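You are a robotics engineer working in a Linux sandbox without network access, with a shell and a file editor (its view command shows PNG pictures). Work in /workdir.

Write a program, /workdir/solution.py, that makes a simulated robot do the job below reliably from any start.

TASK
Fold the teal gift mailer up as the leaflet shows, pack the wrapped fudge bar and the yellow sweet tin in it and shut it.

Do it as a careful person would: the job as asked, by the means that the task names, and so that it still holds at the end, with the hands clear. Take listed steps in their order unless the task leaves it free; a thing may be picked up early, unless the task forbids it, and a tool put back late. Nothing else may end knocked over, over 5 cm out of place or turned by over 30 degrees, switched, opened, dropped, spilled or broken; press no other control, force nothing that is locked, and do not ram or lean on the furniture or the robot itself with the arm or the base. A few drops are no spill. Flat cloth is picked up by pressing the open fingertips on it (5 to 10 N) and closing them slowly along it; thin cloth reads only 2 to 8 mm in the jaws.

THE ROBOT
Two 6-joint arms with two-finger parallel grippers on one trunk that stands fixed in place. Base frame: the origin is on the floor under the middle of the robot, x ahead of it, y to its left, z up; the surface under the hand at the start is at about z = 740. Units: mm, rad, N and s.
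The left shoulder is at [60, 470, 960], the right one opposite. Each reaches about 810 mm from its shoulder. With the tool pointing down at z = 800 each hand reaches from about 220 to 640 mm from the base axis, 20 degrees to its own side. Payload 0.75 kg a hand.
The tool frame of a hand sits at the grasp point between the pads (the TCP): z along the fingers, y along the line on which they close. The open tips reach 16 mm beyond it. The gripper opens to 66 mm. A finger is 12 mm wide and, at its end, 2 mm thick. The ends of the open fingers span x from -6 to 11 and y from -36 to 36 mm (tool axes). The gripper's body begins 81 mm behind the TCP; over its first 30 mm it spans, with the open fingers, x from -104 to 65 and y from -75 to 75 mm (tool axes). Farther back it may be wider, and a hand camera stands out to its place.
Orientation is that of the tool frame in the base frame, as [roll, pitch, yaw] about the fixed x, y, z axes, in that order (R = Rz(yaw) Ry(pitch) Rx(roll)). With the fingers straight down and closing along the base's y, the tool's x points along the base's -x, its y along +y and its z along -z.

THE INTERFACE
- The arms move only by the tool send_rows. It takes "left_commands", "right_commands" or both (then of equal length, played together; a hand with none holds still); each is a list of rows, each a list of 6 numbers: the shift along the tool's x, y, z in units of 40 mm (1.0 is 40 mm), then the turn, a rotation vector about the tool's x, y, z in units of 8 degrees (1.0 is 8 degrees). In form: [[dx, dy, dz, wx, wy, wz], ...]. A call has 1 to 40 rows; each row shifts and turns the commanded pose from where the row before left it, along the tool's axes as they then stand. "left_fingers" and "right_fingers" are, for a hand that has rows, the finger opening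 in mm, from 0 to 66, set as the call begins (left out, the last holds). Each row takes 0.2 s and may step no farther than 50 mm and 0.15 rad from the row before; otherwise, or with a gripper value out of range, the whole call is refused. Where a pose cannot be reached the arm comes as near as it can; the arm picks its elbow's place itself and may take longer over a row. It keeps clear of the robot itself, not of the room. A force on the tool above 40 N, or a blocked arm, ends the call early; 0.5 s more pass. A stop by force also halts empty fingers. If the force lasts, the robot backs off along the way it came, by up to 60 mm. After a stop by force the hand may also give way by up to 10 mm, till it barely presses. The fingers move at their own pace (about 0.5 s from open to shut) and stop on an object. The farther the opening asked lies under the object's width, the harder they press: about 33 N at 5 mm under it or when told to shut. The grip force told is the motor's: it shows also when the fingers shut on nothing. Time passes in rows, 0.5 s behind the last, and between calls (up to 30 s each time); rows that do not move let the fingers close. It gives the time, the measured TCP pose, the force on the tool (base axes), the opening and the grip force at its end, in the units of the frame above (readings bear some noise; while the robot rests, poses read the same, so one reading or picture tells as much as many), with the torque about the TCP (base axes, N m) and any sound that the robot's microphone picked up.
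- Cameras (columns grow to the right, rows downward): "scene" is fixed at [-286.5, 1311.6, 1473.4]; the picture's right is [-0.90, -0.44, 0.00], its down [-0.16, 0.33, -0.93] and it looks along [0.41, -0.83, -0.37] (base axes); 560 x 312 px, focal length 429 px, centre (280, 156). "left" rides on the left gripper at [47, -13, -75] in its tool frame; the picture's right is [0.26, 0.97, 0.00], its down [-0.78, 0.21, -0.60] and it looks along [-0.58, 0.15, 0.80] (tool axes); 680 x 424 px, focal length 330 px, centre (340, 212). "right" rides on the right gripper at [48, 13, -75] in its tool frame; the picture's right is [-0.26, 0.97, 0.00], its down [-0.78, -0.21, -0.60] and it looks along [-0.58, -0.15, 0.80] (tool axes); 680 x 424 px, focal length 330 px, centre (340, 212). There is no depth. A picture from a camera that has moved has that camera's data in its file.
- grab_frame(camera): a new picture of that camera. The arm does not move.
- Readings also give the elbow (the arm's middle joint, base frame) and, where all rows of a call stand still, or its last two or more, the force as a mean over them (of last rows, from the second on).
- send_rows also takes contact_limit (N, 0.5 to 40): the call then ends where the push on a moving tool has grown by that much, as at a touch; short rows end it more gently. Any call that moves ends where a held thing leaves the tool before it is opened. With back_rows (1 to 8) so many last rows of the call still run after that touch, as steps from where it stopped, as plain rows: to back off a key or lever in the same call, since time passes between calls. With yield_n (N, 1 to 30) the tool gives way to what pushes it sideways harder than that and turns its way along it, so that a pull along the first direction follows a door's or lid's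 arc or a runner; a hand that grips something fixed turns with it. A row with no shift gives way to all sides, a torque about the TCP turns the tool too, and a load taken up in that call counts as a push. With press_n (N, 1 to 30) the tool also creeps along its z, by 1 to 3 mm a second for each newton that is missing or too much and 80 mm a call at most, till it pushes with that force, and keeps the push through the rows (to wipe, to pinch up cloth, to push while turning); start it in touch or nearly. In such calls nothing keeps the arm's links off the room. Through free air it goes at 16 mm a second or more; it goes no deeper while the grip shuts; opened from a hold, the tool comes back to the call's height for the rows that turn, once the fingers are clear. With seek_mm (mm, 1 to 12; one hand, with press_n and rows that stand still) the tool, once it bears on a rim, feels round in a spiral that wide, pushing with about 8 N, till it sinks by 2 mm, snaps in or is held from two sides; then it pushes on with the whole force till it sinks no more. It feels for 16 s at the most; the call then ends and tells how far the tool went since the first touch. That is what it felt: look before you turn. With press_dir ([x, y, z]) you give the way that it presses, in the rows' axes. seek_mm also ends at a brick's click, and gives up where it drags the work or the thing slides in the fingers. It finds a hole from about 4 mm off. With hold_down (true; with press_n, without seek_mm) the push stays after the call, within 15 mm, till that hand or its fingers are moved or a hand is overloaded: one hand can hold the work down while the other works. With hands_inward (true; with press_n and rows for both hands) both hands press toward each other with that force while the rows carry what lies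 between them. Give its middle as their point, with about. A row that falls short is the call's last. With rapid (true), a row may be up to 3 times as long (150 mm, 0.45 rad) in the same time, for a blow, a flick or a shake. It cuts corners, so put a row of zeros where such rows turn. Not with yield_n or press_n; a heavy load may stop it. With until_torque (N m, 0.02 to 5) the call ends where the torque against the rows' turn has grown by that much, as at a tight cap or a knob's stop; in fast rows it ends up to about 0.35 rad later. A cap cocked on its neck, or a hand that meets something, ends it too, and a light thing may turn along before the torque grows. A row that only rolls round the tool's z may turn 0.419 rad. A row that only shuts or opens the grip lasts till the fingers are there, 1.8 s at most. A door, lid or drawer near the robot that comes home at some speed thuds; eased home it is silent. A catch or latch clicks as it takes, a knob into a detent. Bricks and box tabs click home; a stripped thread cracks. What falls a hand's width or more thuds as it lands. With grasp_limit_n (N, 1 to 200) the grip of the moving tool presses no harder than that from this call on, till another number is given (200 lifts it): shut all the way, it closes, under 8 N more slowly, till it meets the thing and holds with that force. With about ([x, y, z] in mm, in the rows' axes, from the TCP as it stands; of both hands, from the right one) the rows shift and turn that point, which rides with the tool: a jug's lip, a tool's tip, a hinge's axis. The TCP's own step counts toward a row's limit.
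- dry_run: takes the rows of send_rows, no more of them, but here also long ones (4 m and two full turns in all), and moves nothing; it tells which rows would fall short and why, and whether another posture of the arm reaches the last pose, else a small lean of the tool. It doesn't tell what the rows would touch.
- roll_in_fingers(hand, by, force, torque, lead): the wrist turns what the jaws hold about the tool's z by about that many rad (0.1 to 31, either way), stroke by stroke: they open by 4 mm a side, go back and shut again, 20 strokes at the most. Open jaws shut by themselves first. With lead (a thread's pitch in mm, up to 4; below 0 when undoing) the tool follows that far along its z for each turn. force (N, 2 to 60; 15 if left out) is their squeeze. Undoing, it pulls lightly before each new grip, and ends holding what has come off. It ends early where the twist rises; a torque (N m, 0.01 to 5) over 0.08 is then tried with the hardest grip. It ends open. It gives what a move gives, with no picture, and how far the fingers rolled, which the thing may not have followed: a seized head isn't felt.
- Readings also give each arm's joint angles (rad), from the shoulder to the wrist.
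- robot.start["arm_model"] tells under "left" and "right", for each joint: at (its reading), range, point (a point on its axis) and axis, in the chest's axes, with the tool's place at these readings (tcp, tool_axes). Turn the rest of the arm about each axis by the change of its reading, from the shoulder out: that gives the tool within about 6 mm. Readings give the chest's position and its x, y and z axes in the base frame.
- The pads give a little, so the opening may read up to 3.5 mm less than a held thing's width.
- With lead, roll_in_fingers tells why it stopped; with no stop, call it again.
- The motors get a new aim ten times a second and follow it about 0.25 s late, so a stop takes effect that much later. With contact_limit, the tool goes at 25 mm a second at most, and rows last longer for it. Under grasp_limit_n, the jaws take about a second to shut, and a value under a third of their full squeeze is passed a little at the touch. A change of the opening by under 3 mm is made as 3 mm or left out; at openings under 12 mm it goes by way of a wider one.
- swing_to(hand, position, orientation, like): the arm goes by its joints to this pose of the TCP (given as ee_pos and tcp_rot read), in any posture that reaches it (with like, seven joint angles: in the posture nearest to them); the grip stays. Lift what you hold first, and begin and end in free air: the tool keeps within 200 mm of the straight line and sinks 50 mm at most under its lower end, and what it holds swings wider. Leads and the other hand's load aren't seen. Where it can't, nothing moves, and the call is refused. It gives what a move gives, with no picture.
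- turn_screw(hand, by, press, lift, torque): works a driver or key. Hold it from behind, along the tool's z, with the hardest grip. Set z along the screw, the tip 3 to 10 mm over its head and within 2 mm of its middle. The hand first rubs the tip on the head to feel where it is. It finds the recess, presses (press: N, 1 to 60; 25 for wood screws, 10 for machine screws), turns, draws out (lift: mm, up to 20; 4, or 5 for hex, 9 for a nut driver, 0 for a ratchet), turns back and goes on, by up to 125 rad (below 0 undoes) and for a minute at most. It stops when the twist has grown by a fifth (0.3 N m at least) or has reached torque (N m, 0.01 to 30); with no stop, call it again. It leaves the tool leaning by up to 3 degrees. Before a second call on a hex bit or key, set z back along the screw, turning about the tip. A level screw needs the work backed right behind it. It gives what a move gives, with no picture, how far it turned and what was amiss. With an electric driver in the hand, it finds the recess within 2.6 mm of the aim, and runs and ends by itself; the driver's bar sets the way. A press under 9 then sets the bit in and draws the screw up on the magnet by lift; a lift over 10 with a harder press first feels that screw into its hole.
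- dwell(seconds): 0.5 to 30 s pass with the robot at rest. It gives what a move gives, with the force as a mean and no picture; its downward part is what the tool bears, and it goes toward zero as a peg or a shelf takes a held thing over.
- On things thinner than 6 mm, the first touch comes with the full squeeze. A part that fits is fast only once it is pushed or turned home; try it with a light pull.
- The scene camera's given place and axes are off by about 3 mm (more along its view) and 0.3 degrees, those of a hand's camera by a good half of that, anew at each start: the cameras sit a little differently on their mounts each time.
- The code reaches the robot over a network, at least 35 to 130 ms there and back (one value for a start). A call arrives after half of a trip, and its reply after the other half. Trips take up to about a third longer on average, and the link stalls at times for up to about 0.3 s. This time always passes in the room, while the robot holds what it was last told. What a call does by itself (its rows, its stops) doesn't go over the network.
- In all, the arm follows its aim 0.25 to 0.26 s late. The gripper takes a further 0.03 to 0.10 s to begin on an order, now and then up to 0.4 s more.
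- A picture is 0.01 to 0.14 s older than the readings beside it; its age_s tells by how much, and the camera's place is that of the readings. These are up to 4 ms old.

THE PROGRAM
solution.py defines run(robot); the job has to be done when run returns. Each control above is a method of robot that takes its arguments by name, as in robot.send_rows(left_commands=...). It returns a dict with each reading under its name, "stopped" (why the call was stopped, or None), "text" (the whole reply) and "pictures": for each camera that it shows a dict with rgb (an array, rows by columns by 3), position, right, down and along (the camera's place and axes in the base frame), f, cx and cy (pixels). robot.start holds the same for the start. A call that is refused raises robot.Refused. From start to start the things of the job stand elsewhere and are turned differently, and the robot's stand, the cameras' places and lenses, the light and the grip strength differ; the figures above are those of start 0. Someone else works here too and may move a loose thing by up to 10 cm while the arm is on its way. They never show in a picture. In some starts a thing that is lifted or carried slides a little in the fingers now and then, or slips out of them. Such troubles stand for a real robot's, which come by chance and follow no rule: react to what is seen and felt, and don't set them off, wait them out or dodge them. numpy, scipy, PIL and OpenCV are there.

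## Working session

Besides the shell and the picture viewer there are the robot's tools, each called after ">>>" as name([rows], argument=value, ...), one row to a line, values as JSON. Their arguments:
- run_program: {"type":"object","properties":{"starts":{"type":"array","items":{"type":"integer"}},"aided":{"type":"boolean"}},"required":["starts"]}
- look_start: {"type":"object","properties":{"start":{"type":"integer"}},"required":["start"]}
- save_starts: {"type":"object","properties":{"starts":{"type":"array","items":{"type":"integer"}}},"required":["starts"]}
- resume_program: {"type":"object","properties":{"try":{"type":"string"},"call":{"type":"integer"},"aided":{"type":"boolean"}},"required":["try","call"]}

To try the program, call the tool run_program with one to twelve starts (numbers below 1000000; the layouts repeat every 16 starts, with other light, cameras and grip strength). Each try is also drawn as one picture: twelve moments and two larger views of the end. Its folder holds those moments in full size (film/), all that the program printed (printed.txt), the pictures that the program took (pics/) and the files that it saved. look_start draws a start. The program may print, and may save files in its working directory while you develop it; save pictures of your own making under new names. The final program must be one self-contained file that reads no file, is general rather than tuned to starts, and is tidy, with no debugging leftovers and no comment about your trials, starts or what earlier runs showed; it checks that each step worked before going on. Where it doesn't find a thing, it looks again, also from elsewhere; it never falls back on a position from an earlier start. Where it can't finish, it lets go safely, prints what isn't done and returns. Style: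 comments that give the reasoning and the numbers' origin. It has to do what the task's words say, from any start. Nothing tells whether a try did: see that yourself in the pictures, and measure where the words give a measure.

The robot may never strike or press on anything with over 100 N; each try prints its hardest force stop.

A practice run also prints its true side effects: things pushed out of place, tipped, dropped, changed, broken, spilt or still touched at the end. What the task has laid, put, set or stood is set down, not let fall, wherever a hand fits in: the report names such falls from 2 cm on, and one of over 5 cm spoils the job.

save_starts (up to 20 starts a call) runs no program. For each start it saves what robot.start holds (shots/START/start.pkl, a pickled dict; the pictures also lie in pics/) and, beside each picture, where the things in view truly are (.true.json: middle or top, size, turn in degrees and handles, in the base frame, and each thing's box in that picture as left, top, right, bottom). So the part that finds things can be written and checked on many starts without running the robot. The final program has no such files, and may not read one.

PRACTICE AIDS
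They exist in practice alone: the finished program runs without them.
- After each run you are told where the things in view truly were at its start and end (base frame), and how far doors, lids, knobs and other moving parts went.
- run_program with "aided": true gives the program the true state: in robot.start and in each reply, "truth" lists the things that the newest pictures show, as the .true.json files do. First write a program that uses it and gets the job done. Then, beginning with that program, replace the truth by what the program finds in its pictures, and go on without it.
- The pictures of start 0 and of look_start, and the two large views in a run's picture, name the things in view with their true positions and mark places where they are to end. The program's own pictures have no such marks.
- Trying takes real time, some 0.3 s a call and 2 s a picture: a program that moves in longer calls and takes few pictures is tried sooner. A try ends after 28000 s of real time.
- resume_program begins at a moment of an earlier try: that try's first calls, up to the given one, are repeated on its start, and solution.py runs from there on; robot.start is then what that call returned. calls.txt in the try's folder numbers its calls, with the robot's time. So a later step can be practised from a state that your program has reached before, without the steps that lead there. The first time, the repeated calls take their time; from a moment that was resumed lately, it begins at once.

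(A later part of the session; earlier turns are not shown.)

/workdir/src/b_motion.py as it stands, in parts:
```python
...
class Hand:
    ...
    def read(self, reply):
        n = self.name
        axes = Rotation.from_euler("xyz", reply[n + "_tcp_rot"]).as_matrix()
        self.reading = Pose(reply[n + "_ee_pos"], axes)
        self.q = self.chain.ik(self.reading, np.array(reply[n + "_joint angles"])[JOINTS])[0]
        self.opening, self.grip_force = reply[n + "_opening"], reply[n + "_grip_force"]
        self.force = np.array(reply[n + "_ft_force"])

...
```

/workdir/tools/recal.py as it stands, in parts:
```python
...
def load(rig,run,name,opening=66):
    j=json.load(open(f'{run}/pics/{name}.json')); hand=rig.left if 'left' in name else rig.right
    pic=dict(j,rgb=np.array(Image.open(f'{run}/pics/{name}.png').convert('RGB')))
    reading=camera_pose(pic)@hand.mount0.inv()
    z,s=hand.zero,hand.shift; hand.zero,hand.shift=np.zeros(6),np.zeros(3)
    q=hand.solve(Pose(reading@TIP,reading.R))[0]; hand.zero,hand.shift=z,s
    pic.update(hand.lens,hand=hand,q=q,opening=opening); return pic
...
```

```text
truly, at the end (base frame, mm): teal gift mailer left wall top middle [374.0, 179.0, 803.0], turned to 88.8 degrees (shut 90.0, open 0.0); teal gift mailer left lid wing middle [374.0, 170.0, 778.0], turned to 90.9 degrees (shut 90.0, open 0.0); teal gift mailer lid middle [370.0, 94.0, 800.0], turned to 91.4 degrees (shut 90.0, open 0.0); teal gift mailer left outer wall middle [374.0, 182.0, 772.0], turned to 89.5 degrees (shut 90.0, open 0.0); teal gift mailer left inner wall middle [374.0, 175.0, 773.0], turned to 90.5 degrees (shut 90.0, open 0.0); teal gift mailer front wall middle [316.0, 96.0, 772.0], turned to 89.2 degrees (shut 90.0, open 0.0); teal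 gift mailer tuck flap middle [319.0, 96.0, 771.0], turned to 88.2 degrees (shut 90.0, open 0.0); teal gift mailer back wall middle [422.0, 91.0, 772.0], turned to 91.2 degrees (shut 90.0, open 0.0); teal gift mailer right wall top middle [365.0, 9.0, 802.0], turned to 94.9 degrees (shut 90.0, open 0.0); teal gift mailer right lid wing middle [367.0, 17.0, 778.0], turned to 90.5 degrees (shut 90.0, open 0.0); leaflet middle [526.0, -539.0, 873.0], turned -96.0 degrees; teal gift mailer right inner wall middle [366.0, 12.0, 772.0], turned to 85.3 degrees (shut 90.0, open 0.0); teal gift mailer right outer wall middle [365.0, 5.0, 772.0], turned to 89.6 degrees (shut 90.0, open 0.0)
truly, parts that move: teal gift mailer right back ear turns from 90 (shut) to 0 (open) degrees: 0 at the start, -35.1 to 156.4 on the way, 89.5 at the end; teal gift mailer right wall top turns from 90 (shut) to 0 (open) degrees: 0 at the start, -0.3 to 98.7 on the way, 94.9 at the end; teal gift mailer right outer wall turns from 90 (shut) to 0 (open) degrees: -0 at the start, -0 to 90.4 on the way, 89.6 at the end; teal gift mailer right inner wall turns from 90 (shut) to 0 (open) degrees: 0 at the start, 0 to 113.9 on the way, 85.3 at the end; teal gift mailer right lid wing turns from 90 (shut) to 0 (open) degrees: 0 at the start, 0 to 172 on the way, 90.5 at the end; teal gift mailer back wall turns from 90 (shut) to 0 (open) degrees: -0 at the start, -0 to 150.7 on the way, 91.2 at the end; teal gift mailer right front ear turns from 90 (shut) to 0 (open) degrees: -0 at the start, -40.6 to 163.9 on the way, 89.5 at the end; teal gift mailer lid turns from 90 (shut) to 0 (open) degrees: -0 at the start, -56.2 to 91.4 on the way, 91.4 at the end
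done {'lT': 89, 'lFE': 90, 'lW': 91, 'LID': 91, 'lO': 90, 'lI': 90, 'lBE': 90, 'FW': 89, 'TF': 88, 'BW': 91, 'rT': 95, 'rW': 90}
tries 18 trouble 0

start 218: the program ran to its end; ended at 1147 s after 507 calls; force stops 0; side effects: none; picture: runs/088_start218/film.png
truly, at the start (base frame, mm): teal gift mailer middle [269.0, -87.0, 741.0], turned -93.0 degrees; wrapped fudge bar middle [333.0, 211.0, 749.0], turned 22.0 degrees; teal gift mailer inside top [273.0, -87.0, 743.0], turned -93.0 degrees; yellow sweet tin middle [429.0, 111.0, 749.0], turned 6.0 degrees; teal gift mailer back wall middle [353.0, -91.0, 741.0], turned to -0.0 degrees (shut 90.0, open 0.0); teal gift mailer right back ear middle [347.0, -199.0, 741.0], turned to 0.0 degrees (shut 90.0, open 0.0); teal gift mailer lid middle [435.0, -94.0, 741.0], turned to -0.0 degrees (shut 90.0, open 0.0); teal gift mailer left back ear middle [356.0, 18.0, 741.0], turned to 0.0 degrees (shut 90.0, open 0.0); teal gift mailer right outer wall middle [264.0, -206.0, 741.0], turned to -0.0 degrees (shut 90.0, open 0.0); teal gift mailer right lid wing middle [431.0, -193.0, 741.0], turned to 0.0 degrees (shut 90.0, open 0.0); teal gift mailer left outer wall middle [274.0, 32.0, 741.0], turned to -0.0 degrees (shut 90.0, open 0.0); teal gift mailer left lid wing middle [440.0, 5.0, 741.0], turned to 0.0 degrees (shut 90.0, open 0.0); teal gift mailer front wall middle [185.0, -83.0, 741.0], turned to -0.0 degrees (shut 90.0, open 0.0); teal gift mailer right wall top middle [262.0, -239.0, 741.0], turned to 0.0 degrees (shut 90.0, open 0.0); teal gift mailer tuck flap middle [514.0, -98.0, 741.0], turned to -0.0 degrees (shut 90.0, open 0.0); teal gift mailer left wall top middle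 [276.0, 66.0, 741.0], turned to 0.0 degrees (shut 90.0, open 0.0)
truly, at the end (base frame, mm): teal gift mailer left wall top middle [373.0, 181.0, 803.0], turned to 87.5 degrees (shut 90.0, open 0.0); teal gift mailer left lid wing middle [374.0, 173.0, 778.0], turned to 90.0 degrees (shut 90.0, open 0.0); teal gift mailer lid middle [369.0, 96.0, 800.0], turned to 91.3 degrees (shut 90.0, open 0.0); teal gift mailer left outer wall middle [374.0, 185.0, 772.0], turned to 89.5 degrees (shut 90.0, open 0.0); teal gift mailer left inner wall middle [373.0, 178.0, 773.0], turned to 91.8 degrees (shut 90.0, open 0.0); teal gift mailer front wall middle [315.0, 99.0, 772.0], turned to 89.2 degrees (shut 90.0, open 0.0); teal gift mailer tuck flap middle [318.0, 99.0, 771.0], turned to 88.2 degrees (shut 90.0, open 0.0); teal gift mailer back wall middle [421.0, 94.0, 772.0], turned to 91.2 degrees (shut 90.0, open 0.0); teal gift mailer right wall top middle [364.0, 11.0, 802.0], turned to 94.9 degrees (shut 90.0, open 0.0); teal gift mailer right lid wing middle [366.0, 20.0, 778.0], turned to 91.3 degrees (shut 90.0, open 0.0); teal gift mailer right front ear middle [334.0, 13.0, 771.0], turned to 89.5 degrees (shut 90.0, open 0.0); teal gift mailer right inner wall middle [364.0, 15.0, 772.0], turned to 85.3 degrees (shut 90.0, open 0.0); teal gift mailer right outer wall middle [364.0, 8.0, 772.0], turned to 89.6 degrees (shut 90.0, open 0.0); leaflet middle [579.0, -583.0, 873.0], turned -79.0 degrees
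truly, parts that move: teal gift mailer back wall turns from 90 (shut) to 0 (open) degrees: -0 at the start, -0 to 149.4 on the way, 91.2 at the end; teal gift mailer right back ear turns from 90 (shut) to 0 (open) degrees: 0 at the start, -30.5 to 159.3 on the way, 89.5 at the end; teal gift mailer lid turns from 90 (shut) to 0 (open) degrees: -0 at the start, -56.1 to 91.4 on the way, 91.3 at the end; teal gift mailer left back ear turns from 90 (shut) to 0 (open) degrees: 0 at the start, -30.5 to 156.7 on the way, 89.5 at the end; teal gift mailer right outer wall turns from 90 (shut) to 0 (open) degrees: -0 at the start, -0 to 90.4 on the way, 89.6 at the end; teal gift mailer right lid wing turns from 90 (shut) to 0 (open) degrees: 0 at the start, 0 to 172 on the way, 91.3 at the end; teal gift mailer left outer wall turns from 90 (shut) to 0 (open) degrees: -0 at the start, -0 to 90.4 on the way, 89.5 at the end; teal gift mailer left lid wing turns from 90 (shut) to 0 (open) degrees: 0 at the start, -12.1 to 172 on the way, 90 at the end
done {'lT': 88, 'lFE': 90, 'lW': 90, 'LID': 91, 'lO': 90, 'lI': 92, 'lBE': 90, 'FW': 89, 'TF': 88, 'BW': 91, 'rT': 95, 'rW': 91}
tries 19 trouble 0

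start 219: the program ran to its end; ended at 1191 s after 532 calls; force stops 0; side effects: none; picture: runs/088_start219/film.png
truly, at the start (base frame, mm): teal gift mailer middle [287.0, -144.0, 741.0], turned -103.0 degrees; wrapped fudge bar middle [329.0, 167.0, 749.0], turned 12.0 degrees; teal gift mailer inside top [291.0, -145.0, 743.0], turned -103.0 degrees; yellow sweet tin middle [569.0, 105.0, 749.0], turned -5.0 degrees; teal gift mailer back wall middle [369.0, -164.0, 741.0], turned to -0.0 degrees (shut 90.0, open 0.0); teal gift mailer lid middle [449.0, -183.0, 741.0], turned to -0.0 degrees (shut 90.0, open 0.0); teal gift mailer right back ear middle [342.0, -269.0, 741.0], turned to 0.0 degrees (shut 90.0, open 0.0); teal gift mailer right lid wing middle [426.0, -280.0, 741.0], turned to 0.0 degrees (shut 90.0, open 0.0); teal gift mailer left back ear middle [392.0, -58.0, 741.0], turned to 0.0 degrees (shut 90.0, open 0.0); teal gift mailer right outer wall middle [259.0, -260.0, 741.0], turned to -0.0 degrees (shut 90.0, open 0.0); teal gift mailer left lid wing middle [472.0, -86.0, 741.0], turned to 0.0 degrees (shut 90.0, open 0.0); teal gift mailer tuck flap middle [525.0, -201.0, 741.0], turned to -0.0 degrees (shut 90.0, open 0.0); teal gift mailer right wall top middle [251.0, -293.0, 741.0], turned to 0.0 degrees (shut 90.0, open 0.0); teal gift mailer left outer wall middle [314.0, -29.0, 741.0], turned to -0.0 degrees (shut 90.0, open 0.0); teal gift mailer front wall middle [205.0, -125.0, 741.0], turned to -0.0 degrees (shut 90.0, open 0.0); teal gift mailer right inner wall middle [244.0, -325.0, 741.0], turned to 0.0 degrees (shut 90.0, open 0.0)
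truly, at the end (base frame, mm): teal gift mailer left wall top middle [373.0, 182.0, 803.0], turned to 87.4 degrees (shut 90.0, open 0.0); teal gift mailer left lid wing middle [374.0, 173.0, 778.0], turned to 90.3 degrees (shut 90.0, open 0.0); teal gift mailer lid middle [372.0, 97.0, 800.0], turned to 91.4 degrees (shut 90.0, open 0.0); teal gift mailer left outer wall middle [373.0, 185.0, 772.0], turned to 89.5 degrees (shut 90.0, open 0.0); teal gift mailer left inner wall middle [373.0, 178.0, 773.0], turned to 91.9 degrees (shut 90.0, open 0.0); teal gift mailer front wall middle [317.0, 98.0, 772.0], turned to 89.2 degrees (shut 90.0, open 0.0); teal gift mailer tuck flap middle [320.0, 98.0, 771.0], turned to 88.2 degrees (shut 90.0, open 0.0); teal gift mailer back wall middle [424.0, 96.0, 772.0], turned to 91.2 degrees (shut 90.0, open 0.0); teal gift mailer right wall top middle [370.0, 11.0, 802.0], turned to 90.7 degrees (shut 90.0, open 0.0); teal gift mailer right inner wall middle [370.0, 15.0, 772.0], turned to 88.7 degrees (shut 90.0, open 0.0); teal gift mailer right outer wall middle [370.0, 8.0, 772.0], turned to 89.5 degrees (shut 90.0, open 0.0); leaflet middle [540.0, -551.0, 873.0], turned -101.0 degrees
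truly, parts that move: teal gift mailer back wall turns from 90 (shut) to 0 (open) degrees: -0 at the start, -0.1 to 153.7 on the way, 91.2 at the end; teal gift mailer lid turns from 90 (shut) to 0 (open) degrees: -0 at the start, -57.1 to 91.4 on the way, 91.4 at the end; teal gift mailer right back ear turns from 90 (shut) to 0 (open) degrees: 0 at the start, -45.4 to 158.1 on the way, 89.5 at the end; teal gift mailer right lid wing turns from 90 (shut) to 0 (open) degrees: 0 at the start, -0.4 to 172 on the way, 91.8 at the end; teal gift mailer left back ear turns from 90 (shut) to 0 (open) degrees: 0 at the start, -45.4 to 160 on the way, 89.5 at the end; teal gift mailer right outer wall turns from 90 (shut) to 0 (open) degrees: -0 at the start, -0 to 90.4 on the way, 89.5 at the end; teal gift mailer left lid wing turns from 90 (shut) to 0 (open) degrees: 0 at the start, -13 to 172 on the way, 90.3 at the end; teal gift mailer tuck flap turns from 90 (shut) to 0 (open) degrees: -0 at the start, -0 to 142.4 on the way, 88.2 at the end
done {'lT': 87, 'lFE': 90, 'lW': 90, 'LID': 91, 'lO': 90, 'lI': 92, 'lBE': 90, 'FW': 89, 'TF': 88, 'BW': 91, 'rT': 91, 'rW': 92}
tries 18 trouble 1

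start 220: the program ran to its end; ended at 1246 s after 561 calls; force stops 0; side effects: none; picture: runs/088_start220/film.png
truly, at the start (base frame, mm): teal gift mailer middle [349.0, -175.0, 741.0], turned -76.0 degrees; wrapped fudge bar middle [269.0, 102.0, 749.0], turned 1.0 degrees; teal gift mailer inside top [352.0, -174.0, 743.0], turned -76.0 degrees; yellow sweet tin middle [557.0, 113.0, 749.0], turned -1.0 degrees; teal gift mailer back wall middle [430.0, -154.0, 741.0], turned to -0.0 degrees (shut 90.0, open 0.0); teal gift mailer right outer wall middle [378.0, -290.0, 741.0], turned to -0.0 degrees (shut 90.0, open 0.0); teal gift mailer front wall middle [267.0, -196.0, 741.0], turned to 0.0 degrees (shut 90.0, open 0.0); teal gift mailer right back ear middle [455.0, -259.0, 741.0], turned to 0.0 degrees (shut 90.0, open 0.0); teal gift mailer right front ear middle [295.0, -300.0, 741.0], turned to -0.0 degrees (shut 90.0, open 0.0); teal gift mailer right wall top middle [386.0, -323.0, 741.0], turned to 0.0 degrees (shut 90.0, open 0.0); teal gift mailer left outer wall middle [319.0, -59.0, 741.0], turned to -0.0 degrees (shut 90.0, open 0.0); teal gift mailer left back ear middle [402.0, -49.0, 741.0], turned to 0.0 degrees (shut 90.0, open 0.0); teal gift mailer lid middle [510.0, -133.0, 741.0], turned to -0.0 degrees (shut 90.0, open 0.0); teal gift mailer left front ear middle [242.0, -90.0, 741.0], turned to -0.0 degrees (shut 90.0, open 0.0); teal gift mailer right inner wall middle [395.0, -355.0, 741.0], turned to 0.0 degrees (shut 90.0, open 0.0); teal gift mailer right lid wing middle [535.0, -230.0, 741.0], turned to 0.0 degrees (shut 90.0, open 0.0)
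truly, at the end (base frame, mm): teal gift mailer middle [366.0, 100.0, 741.0], turned -94.0 degrees; teal gift mailer left wall top middle [373.0, 185.0, 803.0], turned to 89.5 degrees (shut 90.0, open 0.0); teal gift mailer left lid wing middle [373.0, 176.0, 778.0], turned to 92.5 degrees (shut 90.0, open 0.0); teal gift mailer lid middle [367.0, 100.0, 800.0], turned to 91.4 degrees (shut 90.0, open 0.0); teal gift mailer left outer wall middle [373.0, 188.0, 772.0], turned to 89.5 degrees (shut 90.0, open 0.0); teal gift mailer front wall middle [313.0, 104.0, 772.0], turned to 89.3 degrees (shut 90.0, open 0.0); teal gift mailer tuck flap middle [316.0, 104.0, 771.0], turned to 88.2 degrees (shut 90.0, open 0.0); teal gift mailer back wall middle [419.0, 96.0, 772.0], turned to 91.1 degrees (shut 90.0, open 0.0); teal gift mailer right wall top middle [360.0, 15.0, 802.0], turned to 91.5 degrees (shut 90.0, open 0.0); teal gift mailer right inner wall middle [360.0, 19.0, 772.0], turned to 87.8 degrees (shut 90.0, open 0.0); teal gift mailer right outer wall middle [360.0, 12.0, 772.0], turned to 89.6 degrees (shut 90.0, open 0.0); leaflet middle [621.0, -557.0, 873.0], turned -91.0 degrees
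truly, parts that move: teal gift mailer back wall turns from 90 (shut) to 0 (open) degrees: -0 at the start, -0 to 153.4 on the way, 91.1 at the end; teal gift mailer right outer wall turns from 90 (shut) to 0 (open) degrees: -0 at the start, -0 to 90.4 on the way, 89.6 at the end; teal gift mailer front wall turns from 90 (shut) to 0 (open) degrees: 0 at the start, 0 to 150 on the way, 89.3 at the end; teal gift mailer right back ear turns from 90 (shut) to 0 (open) degrees: 0 at the start, -44.5 to 154.6 on the way, 89.5 at the end; teal gift mailer right front ear turns from 90 (shut) to 0 (open) degrees: -0 at the start, -40.4 to 155.9 on the way, 89.5 at the end; teal gift mailer right wall top turns from 90 (shut) to 0 (open) degrees: 0 at the start, -0.1 to 92.5 on the way, 91.5 at the end; teal gift mailer left outer wall turns from 90 (shut) to 0 (open) degrees: -0 at the start, -0 to 90.4 on the way, 89.5 at the end; teal gift mailer left back ear turns from 90 (shut) to 0 (open) degrees: 0 at the start, -44.5 to 163 on the way, 89.5 at the end
done {'lT': 90, 'lFE': 90, 'lW': 92, 'LID': 91, 'lO': 90, 'lI': 90, 'lBE': 90, 'FW': 89, 'TF': 88, 'BW': 91, 'rT': 92, 'rW': 93}
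tries 19 trouble 0

start 221: the program ran to its end; ended at 1114 s after 497 calls; force stops 0; side effects: none; picture: runs/088_start221/film.png
truly, at the start (base frame, mm): teal gift mailer middle [327.0, -157.0, 741.0], turned -77.0 degrees; wrapped fudge bar middle [303.0, 149.0, 749.0], turned 3.0 degrees; teal gift mailer inside top [331.0, -156.0, 743.0], turned -77.0 degrees; yellow sweet tin middle [497.0, 104.0, 749.0], turned 19.0 degrees; teal gift mailer left inner wall middle [285.0, 24.0, 741.0], turned to 0.0 degrees (shut 90.0, open 0.0); teal gift mailer right outer wall middle [354.0, -273.0, 741.0], turned to -0.0 degrees (shut 90.0, open 0.0); teal gift mailer left wall top middle [293.0, -8.0, 741.0], turned to 0.0 degrees (shut 90.0, open 0.0); teal gift mailer right wall top middle [361.0, -306.0, 741.0], turned to 0.0 degrees (shut 90.0, open 0.0); teal gift mailer right back ear middle [432.0, -244.0, 741.0], turned to 0.0 degrees (shut 90.0, open 0.0); teal gift mailer right front ear middle [271.0, -281.0, 741.0], turned to -0.0 degrees (shut 90.0, open 0.0); teal gift mailer left outer wall middle [300.0, -41.0, 741.0], turned to -0.0 degrees (shut 90.0, open 0.0); teal gift mailer back wall middle [409.0, -138.0, 741.0], turned to -0.0 degrees (shut 90.0, open 0.0); teal gift mailer front wall middle [245.0, -176.0, 741.0], turned to 0.0 degrees (shut 90.0, open 0.0); teal gift mailer right inner wall middle [369.0, -338.0, 741.0], turned to 0.0 degrees (shut 90.0, open 0.0); teal gift mailer left back ear middle [383.0, -33.0, 741.0], turned to 0.0 degrees (shut 90.0, open 0.0); teal gift mailer left front ear middle [222.0, -70.0, 741.0], turned to -0.0 degrees (shut 90.0, open 0.0)
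truly, at the end (base frame, mm): teal gift mailer middle [362.0, 102.0, 741.0], turned -92.0 degrees; teal gift mailer left wall top middle [365.0, 187.0, 803.0], turned to 87.4 degrees (shut 90.0, open 0.0); teal gift mailer left lid wing middle [366.0, 178.0, 778.0], turned to 91.1 degrees (shut 90.0, open 0.0); teal gift mailer lid middle [362.0, 102.0, 800.0], turned to 91.3 degrees (shut 90.0, open 0.0); teal gift mailer left outer wall middle [365.0, 190.0, 772.0], turned to 89.5 degrees (shut 90.0, open 0.0); teal gift mailer left inner wall middle [365.0, 183.0, 773.0], turned to 91.9 degrees (shut 90.0, open 0.0); teal gift mailer front wall middle [308.0, 104.0, 772.0], turned to 89.2 degrees (shut 90.0, open 0.0); teal gift mailer tuck flap middle [311.0, 104.0, 771.0], turned to 88.2 degrees (shut 90.0, open 0.0); teal gift mailer back wall middle [415.0, 100.0, 772.0], turned to 91.2 degrees (shut 90.0, open 0.0); teal gift mailer right wall top middle [359.0, 17.0, 802.0], turned to 94.8 degrees (shut 90.0, open 0.0); teal gift mailer right inner wall middle [359.0, 20.0, 772.0], turned to 85.3 degrees (shut 90.0, open 0.0); teal gift mailer right outer wall middle [358.0, 13.0, 772.0], turned to 89.6 degrees (shut 90.0, open 0.0); leaflet middle [531.0, -544.0, 873.0], turned -93.0 degrees
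truly, parts that move: teal gift mailer left inner wall turns from 90 (shut) to 0 (open) degrees: 0 at the start, -0.1 to 116.9 on the way, 91.9 at the end; teal gift mailer right outer wall turns from 90 (shut) to 0 (open) degrees: -0 at the start, -0 to 90.4 on the way, 89.6 at the end; teal gift mailer left wall top turns from 90 (shut) to 0 (open) degrees: 0 at the start, -0.1 to 99.7 on the way, 87.4 at the end; teal gift mailer right wall top turns from 90 (shut) to 0 (open) degrees: 0 at the start, -0.1 to 98.9 on the way, 94.8 at the end; teal gift mailer right back ear turns from 90 (shut) to 0 (open) degrees: 0 at the start, -41 to 158.1 on the way, 89.5 at the end; teal gift mailer right front ear turns from 90 (shut) to 0 (open) degrees: -0 at the start, -49.4 to 156.2 on the way, 89.5 at the end; teal gift mailer left outer wall turns from 90 (shut) to 0 (open) degrees: -0 at the start, -0.1 to 90.4 on the way, 89.5 at the end; teal gift mailer back wall turns from 90 (shut) to 0 (open) degrees: -0 at the start, -0 to 152.3 on the way, 91.2 at the end
done {'lT': 87, 'lFE': 90, 'lW': 91, 'LID': 91, 'lO': 90, 'lI': 92, 'lBE': 90, 'FW': 89, 'TF': 88, 'BW': 91, 'rT': 95, 'rW': 91}
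tries 18 trouble 0

start 222: the program ran to its end; ended at 1142 s after 508 calls; force stops 0; side effects: none; picture: runs/088_start222/film.png
truly, at the start (base frame, mm): teal gift mailer middle [359.0, -160.0, 741.0], turned -118.0 degrees; wrapped fudge bar middle [295.0, 117.0, 749.0], turned 13.0 degrees; teal gift mailer inside top [362.0, -162.0, 743.0], turned -118.0 degrees; yellow sweet tin middle [490.0, 188.0, 749.0], turned -11.0 degrees; teal gift mailer left front ear middle [336.0, -26.0, 741.0], turned to -0.0 degrees (shut 90.0, open 0.0); teal gift mailer left inner wall middle [446.0, 4.0, 741.0], turned to 0.0 degrees (shut 90.0, open 0.0); teal gift mailer left wall top middle [430.0, -25.0, 741.0], turned to 0.0 degrees (shut 90.0, open 0.0); teal gift mailer right outer wall middle [303.0, -265.0, 741.0], turned to -0.0 degrees (shut 90.0, open 0.0); teal gift mailer left outer wall middle [414.0, -55.0, 741.0], turned to -0.0 degrees (shut 90.0, open 0.0); teal gift mailer right back ear middle [381.0, -295.0, 741.0], turned to 0.0 degrees (shut 90.0, open 0.0); teal gift mailer right wall top middle [287.0, -295.0, 741.0], turned to 0.0 degrees (shut 90.0, open 0.0); teal gift mailer back wall middle [433.0, -200.0, 741.0], turned to -0.0 degrees (shut 90.0, open 0.0); teal gift mailer right inner wall middle [271.0, -325.0, 741.0], turned to 0.0 degrees (shut 90.0, open 0.0); teal gift mailer front wall middle [285.0, -121.0, 741.0], turned to 0.0 degrees (shut 90.0, open 0.0); teal gift mailer right lid wing middle [459.0, -326.0, 741.0], turned to 0.0 degrees (shut 90.0, open 0.0); teal gift mailer lid middle [506.0, -238.0, 741.0], turned to -0.0 degrees (shut 90.0, open 0.0)
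truly, at the end (base frame, mm): teal gift mailer left wall top middle [369.0, 173.0, 803.0], turned to 89.8 degrees (shut 90.0, open 0.0); teal gift mailer left lid wing middle [370.0, 164.0, 778.0], turned to 91.2 degrees (shut 90.0, open 0.0); teal gift mailer left outer wall middle [369.0, 176.0, 772.0], turned to 89.5 degrees (shut 90.0, open 0.0); teal gift mailer left inner wall middle [369.0, 169.0, 773.0], turned to 89.5 degrees (shut 90.0, open 0.0); teal gift mailer lid middle [370.0, 88.0, 800.0], turned to 91.4 degrees (shut 90.0, open 0.0); teal gift mailer front wall middle [315.0, 88.0, 772.0], turned to 89.2 degrees (shut 90.0, open 0.0); teal gift mailer tuck flap middle [318.0, 88.0, 771.0], turned to 88.2 degrees (shut 90.0, open 0.0); teal gift mailer back wall middle [422.0, 88.0, 772.0], turned to 91.2 degrees (shut 90.0, open 0.0); teal gift mailer right wall top middle [369.0, 3.0, 802.0], turned to 94.9 degrees (shut 90.0, open 0.0); teal gift mailer right lid wing middle [370.0, 11.0, 778.0], turned to 90.8 degrees (shut 90.0, open 0.0); teal gift mailer right front ear middle [339.0, 3.0, 771.0], turned to 89.5 degrees (shut 90.0, open 0.0); teal gift mailer right inner wall middle [369.0, 6.0, 772.0], turned to 85.4 degrees (shut 90.0, open 0.0); teal gift mailer right outer wall middle [369.0, -1.0, 772.0], turned to 89.6 degrees (shut 90.0, open 0.0); leaflet middle [530.0, -603.0, 873.0], turned -98.0 degrees
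truly, parts that move: teal gift mailer left front ear turns from 90 (shut) to 0 (open) degrees: -0 at the start, -43.1 to 162.4 on the way, 89.5 at the end; teal gift mailer left inner wall turns from 90 (shut) to 0 (open) degrees: 0 at the start, 0 to 107.2 on the way, 89.5 at the end; teal gift mailer left wall top turns from 90 (shut) to 0 (open) degrees: 0 at the start, 0 to 99.6 on the way, 89.8 at the end; teal gift mailer right outer wall turns from 90 (shut) to 0 (open) degrees: -0 at the start, -0 to 90.4 on the way, 89.6 at the end; teal gift mailer left outer wall turns from 90 (shut) to 0 (open) degrees: -0 at the start, -0.1 to 90.4 on the way, 89.5 at the end; teal gift mailer right back ear turns from 90 (shut) to 0 (open) degrees: 0 at the start, -28.5 to 157.6 on the way, 89.5 at the end; teal gift mailer right wall top turns from 90 (shut) to 0 (open) degrees: 0 at the start, -0.1 to 98.1 on the way, 94.9 at the end; teal gift mailer back wall turns from 90 (shut) to 0 (open) degrees: -0 at the start, -0 to 148.7 on the way, 91.2 at the end
done {'lT': 90, 'lFE': 90, 'lW': 91, 'lO': 90, 'lI': 90, 'LID': 91, 'lBE': 90, 'FW': 89, 'TF': 88, 'BW': 91, 'rT': 95, 'rW': 91}
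tries 18 trouble 0

start 223: the program ran to its end; ended at 1179 s after 533 calls; force stops 0; side effects: none; picture: runs/088_start223/film.png
truly, at the start (base frame, mm): teal gift mailer middle [388.0, -135.0, 741.0], turned -111.0 degrees; wrapped fudge bar middle [275.0, 212.0, 749.0], turned -3.0 degrees; teal gift mailer inside top [391.0, -137.0, 743.0], turned -111.0 degrees; yellow sweet tin middle [561.0, 72.0, 749.0], turned -17.0 degrees; teal gift mailer front wall middle [310.0, -105.0, 741.0], turned to 0.0 degrees (shut 90.0, open 0.0); teal gift mailer right front ear middle [271.0, -206.0, 741.0], turned to -0.0 degrees (shut 90.0, open 0.0); teal gift mailer left front ear middle [350.0, -4.0, 741.0], turned to -0.0 degrees (shut 90.0, open 0.0); teal gift mailer right outer wall middle [344.0, -246.0, 741.0], turned to -0.0 degrees (shut 90.0, open 0.0); teal gift mailer left outer wall middle [431.0, -25.0, 741.0], turned to -0.0 degrees (shut 90.0, open 0.0); teal gift mailer back wall middle [466.0, -166.0, 741.0], turned to -0.0 degrees (shut 90.0, open 0.0); teal gift mailer right wall top middle [332.0, -278.0, 741.0], turned to 0.0 degrees (shut 90.0, open 0.0); teal gift mailer right back ear middle [425.0, -266.0, 741.0], turned to 0.0 degrees (shut 90.0, open 0.0); teal gift mailer left wall top middle [443.0, 7.0, 741.0], turned to 0.0 degrees (shut 90.0, open 0.0); teal gift mailer right inner wall middle [320.0, -309.0, 741.0], turned to 0.0 degrees (shut 90.0, open 0.0); teal gift mailer left back ear middle [504.0, -64.0, 741.0], turned to 0.0 degrees (shut 90.0, open 0.0); teal gift mailer left inner wall middle [455.0, 38.0, 741.0], turned to 0.0 degrees (shut 90.0, open 0.0)
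truly, at the end (base frame, mm): teal gift mailer middle [372.0, 98.0, 741.0], turned -92.0 degrees; teal gift mailer left wall top middle [375.0, 183.0, 803.0], turned to 87.3 degrees (shut 90.0, open 0.0); teal gift mailer left lid wing middle [376.0, 175.0, 778.0], turned to 90.9 degrees (shut 90.0, open 0.0); teal gift mailer lid middle [372.0, 98.0, 800.0], turned to 91.3 degrees (shut 90.0, open 0.0); teal gift mailer left outer wall middle [375.0, 187.0, 772.0], turned to 89.5 degrees (shut 90.0, open 0.0); teal gift mailer left inner wall middle [375.0, 180.0, 773.0], turned to 92.0 degrees (shut 90.0, open 0.0); teal gift mailer front wall middle [318.0, 100.0, 772.0], turned to 89.2 degrees (shut 90.0, open 0.0); teal gift mailer tuck flap middle [321.0, 100.0, 771.0], turned to 88.2 degrees (shut 90.0, open 0.0); teal gift mailer back wall middle [425.0, 96.0, 772.0], turned to 91.2 degrees (shut 90.0, open 0.0); teal gift mailer right wall top middle [369.0, 13.0, 802.0], turned to 93.6 degrees (shut 90.0, open 0.0); teal gift mailer right inner wall middle [369.0, 17.0, 772.0], turned to 85.8 degrees (shut 90.0, open 0.0); teal gift mailer right outer wall middle [369.0, 10.0, 772.0], turned to 89.6 degrees (shut 90.0, open 0.0); leaflet middle [549.0, -580.0, 873.0], turned -98.0 degrees
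truly, parts that move: teal gift mailer front wall turns from 90 (shut) to 0 (open) degrees: 0 at the start, 0 to 155.9 on the way, 89.2 at the end; teal gift mailer right front ear turns from 90 (shut) to 0 (open) degrees: -0 at the start, -61.5 to 159 on the way, 89.5 at the end; teal gift mailer left front ear turns from 90 (shut) to 0 (open) degrees: -0 at the start, -61.5 to 166.3 on the way, 89.5 at the end; teal gift mailer right outer wall turns from 90 (shut) to 0 (open) degrees: -0 at the start, -0 to 90.4 on the way, 89.6 at the end; teal gift mailer left outer wall turns from 90 (shut) to 0 (open) degrees: -0 at the start, -0 to 90.4 on the way, 89.5 at the end; teal gift mailer back wall turns from 90 (shut) to 0 (open) degrees: -0 at the start, -0 to 156 on the way, 91.2 at the end; teal gift mailer right wall top turns from 90 (shut) to 0 (open) degrees: 0 at the start, -0.1 to 99.5 on the way, 93.6 at the end; teal gift mailer right back ear turns from 90 (shut) to 0 (open) degrees: 0 at the start, -52.7 to 153.8 on the way, 89.5 at the end
done {'lT': 87, 'lW': 91, 'LID': 91, 'lO': 90, 'lI': 92, 'FW': 89, 'TF': 88, 'BW': 91, 'rT': 94, 'rW': 91, 'rI': 86, 'rO': 90}
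tries 19 trouble 0

start 224: the program ran to its end; ended at 1228 s after 557 calls; force stops 0; side effects: none; picture: runs/088_start224/film.png
truly, at the start (base frame, mm): teal gift mailer middle [428.0, -168.0, 741.0], turned -125.0 degrees; wrapped fudge bar middle [351.0, 206.0, 749.0], turned 28.0 degrees; teal gift mailer inside top [431.0, -170.0, 743.0], turned -125.0 degrees; yellow sweet tin middle [446.0, 108.0, 749.0], turned 41.0 degrees; teal gift mailer left front ear middle [423.0, -32.0, 741.0], turned to -0.0 degrees (shut 90.0, open 0.0); teal gift mailer right back ear middle [432.0, -304.0, 741.0], turned to 0.0 degrees (shut 90.0, open 0.0); teal gift mailer right outer wall middle [359.0, -265.0, 741.0], turned to -0.0 degrees (shut 90.0, open 0.0); teal gift mailer right wall top middle [339.0, -293.0, 741.0], turned to 0.0 degrees (shut 90.0, open 0.0); teal gift mailer back wall middle [496.0, -217.0, 741.0], turned to -0.0 degrees (shut 90.0, open 0.0); teal gift mailer right inner wall middle [320.0, -320.0, 741.0], turned to 0.0 degrees (shut 90.0, open 0.0); teal gift mailer front wall middle [359.0, -120.0, 741.0], turned to 0.0 degrees (shut 90.0, open 0.0); teal gift mailer right lid wing middle [506.0, -346.0, 741.0], turned to 0.0 degrees (shut 90.0, open 0.0); teal gift mailer right front ear middle [298.0, -209.0, 741.0], turned to -0.0 degrees (shut 90.0, open 0.0); teal gift mailer left wall top middle [516.0, -43.0, 741.0], turned to 0.0 degrees (shut 90.0, open 0.0); teal gift mailer left inner wall middle [535.0, -16.0, 741.0], turned to 0.0 degrees (shut 90.0, open 0.0); teal gift mailer left outer wall middle [497.0, -71.0, 741.0], turned to -0.0 degrees (shut 90.0, open 0.0)
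truly, at the end (base frame, mm): teal gift mailer middle [368.0, 102.0, 741.0], turned -91.0 degrees; teal gift mailer left wall top middle [370.0, 187.0, 803.0], turned to 89.4 degrees (shut 90.0, open 0.0); teal gift mailer left lid wing middle [371.0, 178.0, 778.0], turned to 92.5 degrees (shut 90.0, open 0.0); teal gift mailer lid middle [368.0, 102.0, 800.0], turned to 91.4 degrees (shut 90.0, open 0.0); teal gift mailer left outer wall middle [370.0, 191.0, 772.0], turned to 89.5 degrees (shut 90.0, open 0.0); teal gift mailer front wall middle [314.0, 104.0, 772.0], turned to 89.2 degrees (shut 90.0, open 0.0); teal gift mailer tuck flap middle [317.0, 103.0, 771.0], turned to 88.2 degrees (shut 90.0, open 0.0); teal gift mailer back wall middle [421.0, 101.0, 772.0], turned to 91.2 degrees (shut 90.0, open 0.0); teal gift mailer right wall top middle [366.0, 17.0, 802.0], turned to 93.5 degrees (shut 90.0, open 0.0); teal gift mailer right inner wall middle [366.0, 21.0, 772.0], turned to 85.8 degrees (shut 90.0, open 0.0); teal gift mailer right outer wall middle [366.0, 14.0, 772.0], turned to 89.6 degrees (shut 90.0, open 0.0); leaflet middle [580.0, -599.0, 873.0], turned -102.0 degrees
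truly, parts that move: teal gift mailer left front ear turns from 90 (shut) to 0 (open) degrees: -0 at the start, -52 to 160.2 on the way, 89.5 at the end; teal gift mailer right back ear turns from 90 (shut) to 0 (open) degrees: 0 at the start, -40.7 to 160 on the way, 89.5 at the end; teal gift mailer right outer wall turns from 90 (shut) to 0 (open) degrees: -0 at the start, -0.1 to 90.4 on the way, 89.6 at the end; teal gift mailer right wall top turns from 90 (shut) to 0 (open) degrees: 0 at the start, -0.2 to 99.3 on the way, 93.5 at the end; teal gift mailer back wall turns from 90 (shut) to 0 (open) degrees: -0 at the start, -0 to 152.2 on the way, 91.2 at the end; teal gift mailer right inner wall turns from 90 (shut) to 0 (open) degrees: 0 at the start, 0 to 114.2 on the way, 85.8 at the end; teal gift mailer front wall turns from 90 (shut) to 0 (open) degrees: 0 at the start, 0 to 153.1 on the way, 89.2 at the end; teal gift mailer right lid wing turns from 90 (shut) to 0 (open) degrees: 0 at the start, 0 to 172 on the way, 91.5 at the end
done {'lT': 89, 'lFE': 90, 'lW': 92, 'LID': 91, 'lO': 90, 'lI': 90, 'lBE': 90, 'FW': 89, 'TF': 88, 'BW': 91, 'rT': 94, 'rW': 92}
tries 18 trouble 2

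start 225: the program ran to its end; ended at 1185 s after 537 calls; force stops 0; side effects: none; picture: runs/088_start225/film.png
truly, at the start (base frame, mm): teal gift mailer middle [369.0, -182.0, 741.0], turned -90.0 degrees; wrapped fudge bar middle [335.0, 141.0, 749.0], turned -12.0 degrees; teal gift mailer inside top [373.0, -182.0, 743.0], turned -90.0 degrees; yellow sweet tin middle [522.0, 36.0, 749.0], turned -20.0 degrees; teal gift mailer right outer wall middle [370.0, -301.0, 741.0], turned to -0.0 degrees (shut 90.0, open 0.0); teal gift mailer right wall top middle [370.0, -335.0, 741.0], turned to 0.0 degrees (shut 90.0, open 0.0); teal gift mailer right front ear middle [287.0, -291.0, 741.0], turned to -0.0 degrees (shut 90.0, open 0.0); teal gift mailer right back ear middle [452.0, -290.0, 741.0], turned to 0.0 degrees (shut 90.0, open 0.0); teal gift mailer front wall middle [285.0, -182.0, 741.0], turned to 0.0 degrees (shut 90.0, open 0.0); teal gift mailer back wall middle [453.0, -181.0, 741.0], turned to -0.0 degrees (shut 90.0, open 0.0); teal gift mailer right inner wall middle [370.0, -368.0, 741.0], turned to 0.0 degrees (shut 90.0, open 0.0); teal gift mailer right lid wing middle [536.0, -280.0, 741.0], turned to 0.0 degrees (shut 90.0, open 0.0); teal gift mailer lid middle [535.0, -181.0, 741.0], turned to -0.0 degrees (shut 90.0, open 0.0); teal gift mailer left outer wall middle [368.0, -63.0, 741.0], turned to -0.0 degrees (shut 90.0, open 0.0); teal gift mailer left inner wall middle [368.0, 4.0, 741.0], turned to 0.0 degrees (shut 90.0, open 0.0); teal gift mailer left front ear middle [286.0, -74.0, 741.0], turned to -0.0 degrees (shut 90.0, open 0.0)
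truly, at the end (base frame, mm): teal gift mailer middle [368.0, 104.0, 741.0], turned -95.0 degrees; teal gift mailer left wall top middle [375.0, 189.0, 803.0], turned to 86.6 degrees (shut 90.0, open 0.0); teal gift mailer lid middle [368.0, 104.0, 800.0], turned to 91.3 degrees (shut 90.0, open 0.0); teal gift mailer left lid wing middle [376.0, 180.0, 778.0], turned to 92.2 degrees (shut 90.0, open 0.0); teal gift mailer left inner wall middle [375.0, 185.0, 773.0], turned to 92.7 degrees (shut 90.0, open 0.0); teal gift mailer left outer wall middle [376.0, 192.0, 772.0], turned to 89.6 degrees (shut 90.0, open 0.0); teal gift mailer front wall middle [314.0, 109.0, 772.0], turned to 89.2 degrees (shut 90.0, open 0.0); teal gift mailer tuck flap middle [317.0, 108.0, 771.0], turned to 88.2 degrees (shut 90.0, open 0.0); teal gift mailer right wall top middle [361.0, 19.0, 802.0], turned to 93.6 degrees (shut 90.0, open 0.0); teal gift mailer back wall middle [421.0, 100.0, 772.0], turned to 91.2 degrees (shut 90.0, open 0.0); teal gift mailer right lid wing middle [363.0, 28.0, 778.0], turned to 90.9 degrees (shut 90.0, open 0.0); teal gift mailer right inner wall middle [361.0, 23.0, 772.0], turned to 85.7 degrees (shut 90.0, open 0.0); teal gift mailer right outer wall middle [361.0, 16.0, 772.0], turned to 89.6 degrees (shut 90.0, open 0.0); leaflet middle [553.0, -530.0, 873.0], turned -87.0 degrees
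truly, parts that move: teal gift mailer right outer wall turns from 90 (shut) to 0 (open) degrees: -0 at the start, -0 to 90.4 on the way, 89.6 at the end; teal gift mailer right wall top turns from 90 (shut) to 0 (open) degrees: 0 at the start, -0.4 to 98.9 on the way, 93.6 at the end; teal gift mailer right front ear turns from 90 (shut) to 0 (open) degrees: -0 at the start, -52.5 to 164.9 on the way, 89.5 at the end; teal gift mailer right back ear turns from 90 (shut) to 0 (open) degrees: 0 at the start, -33.7 to 160.2 on the way, 89.5 at the end; teal gift mailer front wall turns from 90 (shut) to 0 (open) degrees: 0 at the start, 0 to 153.3 on the way, 89.2 at the end; teal gift mailer back wall turns from 90 (shut) to 0 (open) degrees: -0 at the start, -0.1 to 150.3 on the way, 91.2 at the end; teal gift mailer right inner wall turns from 90 (shut) to 0 (open) degrees: 0 at the start, 0 to 117.9 on the way, 85.7 at the end; teal gift mailer right lid wing turns from 90 (shut) to 0 (open) degrees: 0 at the start, 0 to 172 on the way, 90.9 at the end
done {'lT': 87, 'LID': 91, 'lFE': 90, 'lW': 92, 'lI': 93, 'lO': 90, 'FW': 89, 'TF': 88, 'lBE': 90, 'rT': 94, 'BW': 91, 'rW': 91}
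tries 19 trouble 0

start 226: the program ran to its end; ended at 1145 s after 498 calls; force stops 0; side effects: none; picture: runs/088_start226/film.png
truly, at the start (base frame, mm): teal gift mailer middle [305.0, -172.0, 741.0], turned -62.0 degrees; wrapped fudge bar middle [311.0, 168.0, 749.0], turned -29.0 degrees; teal gift mailer inside top [309.0, -170.0, 743.0], turned -62.0 degrees; yellow sweet tin middle [553.0, 108.0, 749.0], turned 19.0 degrees; teal gift mailer left lid wing middle [407.0, -6.0, 741.0], turned to 0.0 degrees (shut 90.0, open 0.0); teal gift mailer left back ear middle [328.0, -37.0, 741.0], turned to 0.0 degrees (shut 90.0, open 0.0); teal gift mailer right back ear middle [428.0, -230.0, 741.0], turned to 0.0 degrees (shut 90.0, open 0.0); teal gift mailer right outer wall middle [360.0, -277.0, 741.0], turned to -0.0 degrees (shut 90.0, open 0.0); teal gift mailer back wall middle [380.0, -133.0, 741.0], turned to -0.0 degrees (shut 90.0, open 0.0); teal gift mailer right wall top middle [376.0, -307.0, 741.0], turned to 0.0 degrees (shut 90.0, open 0.0); teal gift mailer left inner wall middle [219.0, -7.0, 741.0], turned to 0.0 degrees (shut 90.0, open 0.0); teal gift mailer left wall top middle [234.0, -36.0, 741.0], turned to 0.0 degrees (shut 90.0, open 0.0); teal gift mailer right front ear middle [282.0, -306.0, 741.0], turned to -0.0 degrees (shut 90.0, open 0.0); teal gift mailer right inner wall middle [391.0, -337.0, 741.0], turned to 0.0 degrees (shut 90.0, open 0.0); teal gift mailer front wall middle [231.0, -211.0, 741.0], turned to 0.0 degrees (shut 90.0, open 0.0); teal gift mailer left outer wall middle [250.0, -66.0, 741.0], turned to -0.0 degrees (shut 90.0, open 0.0)
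truly, at the end (base frame, mm): teal gift mailer left wall top middle [384.0, 184.0, 803.0], turned to 89.7 degrees (shut 90.0, open 0.0); teal gift mailer left lid wing middle [385.0, 175.0, 778.0], turned to 91.3 degrees (shut 90.0, open 0.0); teal gift mailer lid middle [381.0, 98.0, 800.0], turned to 91.3 degrees (shut 90.0, open 0.0); teal gift mailer left outer wall middle [384.0, 187.0, 772.0], turned to 89.5 degrees (shut 90.0, open 0.0); teal gift mailer front wall middle [327.0, 101.0, 772.0], turned to 89.2 degrees (shut 90.0, open 0.0); teal gift mailer tuck flap middle [330.0, 101.0, 771.0], turned to 88.3 degrees (shut 90.0, open 0.0); teal gift mailer back wall middle [434.0, 96.0, 772.0], turned to 91.2 degrees (shut 90.0, open 0.0); teal gift mailer right wall top middle [377.0, 13.0, 802.0], turned to 94.9 degrees (shut 90.0, open 0.0); teal gift mailer right inner wall middle [377.0, 17.0, 772.0], turned to 85.3 degrees (shut 90.0, open 0.0); teal gift mailer right outer wall middle [377.0, 10.0, 772.0], turned to 89.6 degrees (shut 90.0, open 0.0); leaflet middle [540.0, -586.0, 873.0], turned -86.0 degrees
truly, parts that move: teal gift mailer left lid wing turns from 90 (shut) to 0 (open) degrees: 0 at the start, -15.1 to 172 on the way, 91.3 at the end; teal gift mailer left back ear turns from 90 (shut) to 0 (open) degrees: 0 at the start, -32.5 to 159.5 on the way, 89.5 at the end; teal gift mailer right back ear turns from 90 (shut) to 0 (open) degrees: 0 at the start, -32.5 to 159.8 on the way, 89.5 at the end; teal gift mailer right outer wall turns from 90 (shut) to 0 (open) degrees: -0 at the start, -0 to 90.4 on the way, 89.6 at the end; teal gift mailer back wall turns from 90 (shut) to 0 (open) degrees: -0 at the start, -0 to 149.9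 on the way, 91.2 at the end; teal gift mailer right wall top turns from 90 (shut) to 0 (open) degrees: 0 at the start, -0.1 to 98.1 on the way, 94.9 at the end; teal gift mailer left inner wall turns from 90 (shut) to 0 (open) degrees: 0 at the start, -0.2 to 119.5 on the way, 89.6 at the end; teal gift mailer left wall top turns from 90 (shut) to 0 (open) degrees: 0 at the start, -0.2 to 99.7 on the way, 89.7 at the end
done {'lT': 90, 'lW': 91, 'LID': 91, 'lO': 90, 'lI': 90, 'lBE': 90, 'FW': 89, 'TF': 88, 'BW': 91, 'rT': 95, 'rW': 93, 'rFE': 90}
tries 18 trouble 0
```

```bash
cd /workdir; mkdir -p bak/088; cp src/*.py bak/088/; sed -i 's/0\[5-9\]\*/088*/' /tmp/tt.py; cat > /tmp/tt.py <<'E'
import pickle,sys,numpy as np,re,glob
for r in sorted(glob.glob('runs/088*')):
    log,_=pickle.load(open(f'{r}/log.pkl','rb')); txt=open(f'{r}/log.txt',errors='ignore').read()
    m6=re.search(r'mark 6 (\d+)',txt); mw=re.search(r'mark folding the wings (\d+)',txt)
    xs=[];ts=[]
    for n,name,d in log:
        T=d.get('truth') or []
        m=[t for t in T if t['name']=='teal gift mailer']
        if not m or n<int(m6[1])-3 or n>int(mw[1]): continue
        m=m[0]; a=np.radians(m['yaw']+90); R=np.array([[np.cos(a),-np.sin(a)],[np.sin(a),np.cos(a)]])
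        for t in T:
            p=R.T@(np.array(t['centre'][:2])-m['centre'][:2])
            if 'fudge' in t['name']: xs.append((*p,t['yaw']-m['yaw'],m['tilt'] or 0,t.get('tilt') or 0))
            if 'tin' in t['name']: ts.append((*p,t['yaw']-m['yaw']))
    X=np.array(xs,float);Y=np.array(ts,float)
    print(r[5:],'bar',X[0,:3].round(),X[0,4],'->',X[-1,:3].round(),'tin',Y[0].round(),'->',Y[-1].round(),'tilt',X[:,3].max(), [l for l in txt.splitlines() if 'TROUBLE' in l])
E
python3 /tmp/tt.py; grep -a -B12 -A3 "TROUBLE" runs/088_start224/log.txt | cut -c1-150
```

```text
371 open_lid:9 o49.9 l[114 143 138] e[ 1 -1 -7] | BW 89 | 371,102,-3
373 seen 1 0.003 x 369(+1) y 102(+2) yaw -3(+0) LID -30
mark opening the lid 373
374 drop_front:1 o2.0 r[-55 -35  32] e[ 0 -1  0] |  | 371,102,-3
375 drop_front:2 o30.0 r[-59 -34  30] e[-4  0 -3] |  | 371,101,-3
376 drop_front:4 o30.0 r[-60 -68  77] e[-4 -2 -6] | LID -28 | 368,97,-2
379 seen 1 0.002 x 366(+0) y 97(+2) yaw -2(+0)
381 spot tin [300. 258.] -1 [-1.3 -0.2] 1
381 spot fudge bar [298. 324.] 0 [-1.2 -0.8] 0
383 spot tin [300. 258.] -1 [-1.8 -0.5] 0
384 pick.place:13 l[-73 158   7] e[0 0 1] |  | 368,97,-2
385 pick:14 l[-74 159   6] e[-1  1  0] |  | 368,97,-2
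TROUBLE the tin is not in the fingers
      bar [-77. 225.   9.] 2 0
      tin [-118.  113.    9.] 2 0
386 back_off:2 l[-75 159   5] e[-1  0  0] |  | 368,97,-2
--
      tin [ 29. -26.  12.] -89 0
413 seen 1 0.001 x 368(-0) y 95(+1) yaw -1(+0)
415 spot tin [392.  67.] 89 [-1.  -0.5] 0
417 spot fudge bar [297. 324.] 0 [-1.7 -0.1] 0
419 spot fudge bar [297. 324.] -1 [-1.7 -0.4] -1
420 pick.place:13 l[-94 227   6] e[-3  0  0] |  | 371,96,-2
421 pick.place:13 l[-92 228   5] e[-1  1 -1] |  | 371,96,-2
422 pick.place:13 l[-92 228   5] e[-1  1 -1] |  | 371,96,-2
423 pick.place:13 l[-92 225   5] e[-1 -1 -1] |  | 371,96,-2
424 pick:14 o35.9 l[-92 226   7] e[-1  0  1] |  | 371,96,-2
   STOP 425 stopped in row 6 (left hand): the held thing left the tool; the commanded pose is now the measured one
426 pack:11 l[-28  32  89] e[ 3  7 -2] |  | 371,96,-2
TROUBLE the fudge bar is not in the fingers
      bar [-86. 226.   9.] 4 0
      tin [ 26. -28.  12.] -90 0
427 back_off:2 l[-28  36  86] e[ 0  4 -3] |  | 371,96,-2Traceback (most recent call last):
  File "/tmp/tt.py", line 12, in <module>
    p=R.T@(np.array(t['centre'][:2])-m['centre'][:2])
                    ~^^^^^^^^^^
KeyError: 'centre'
```

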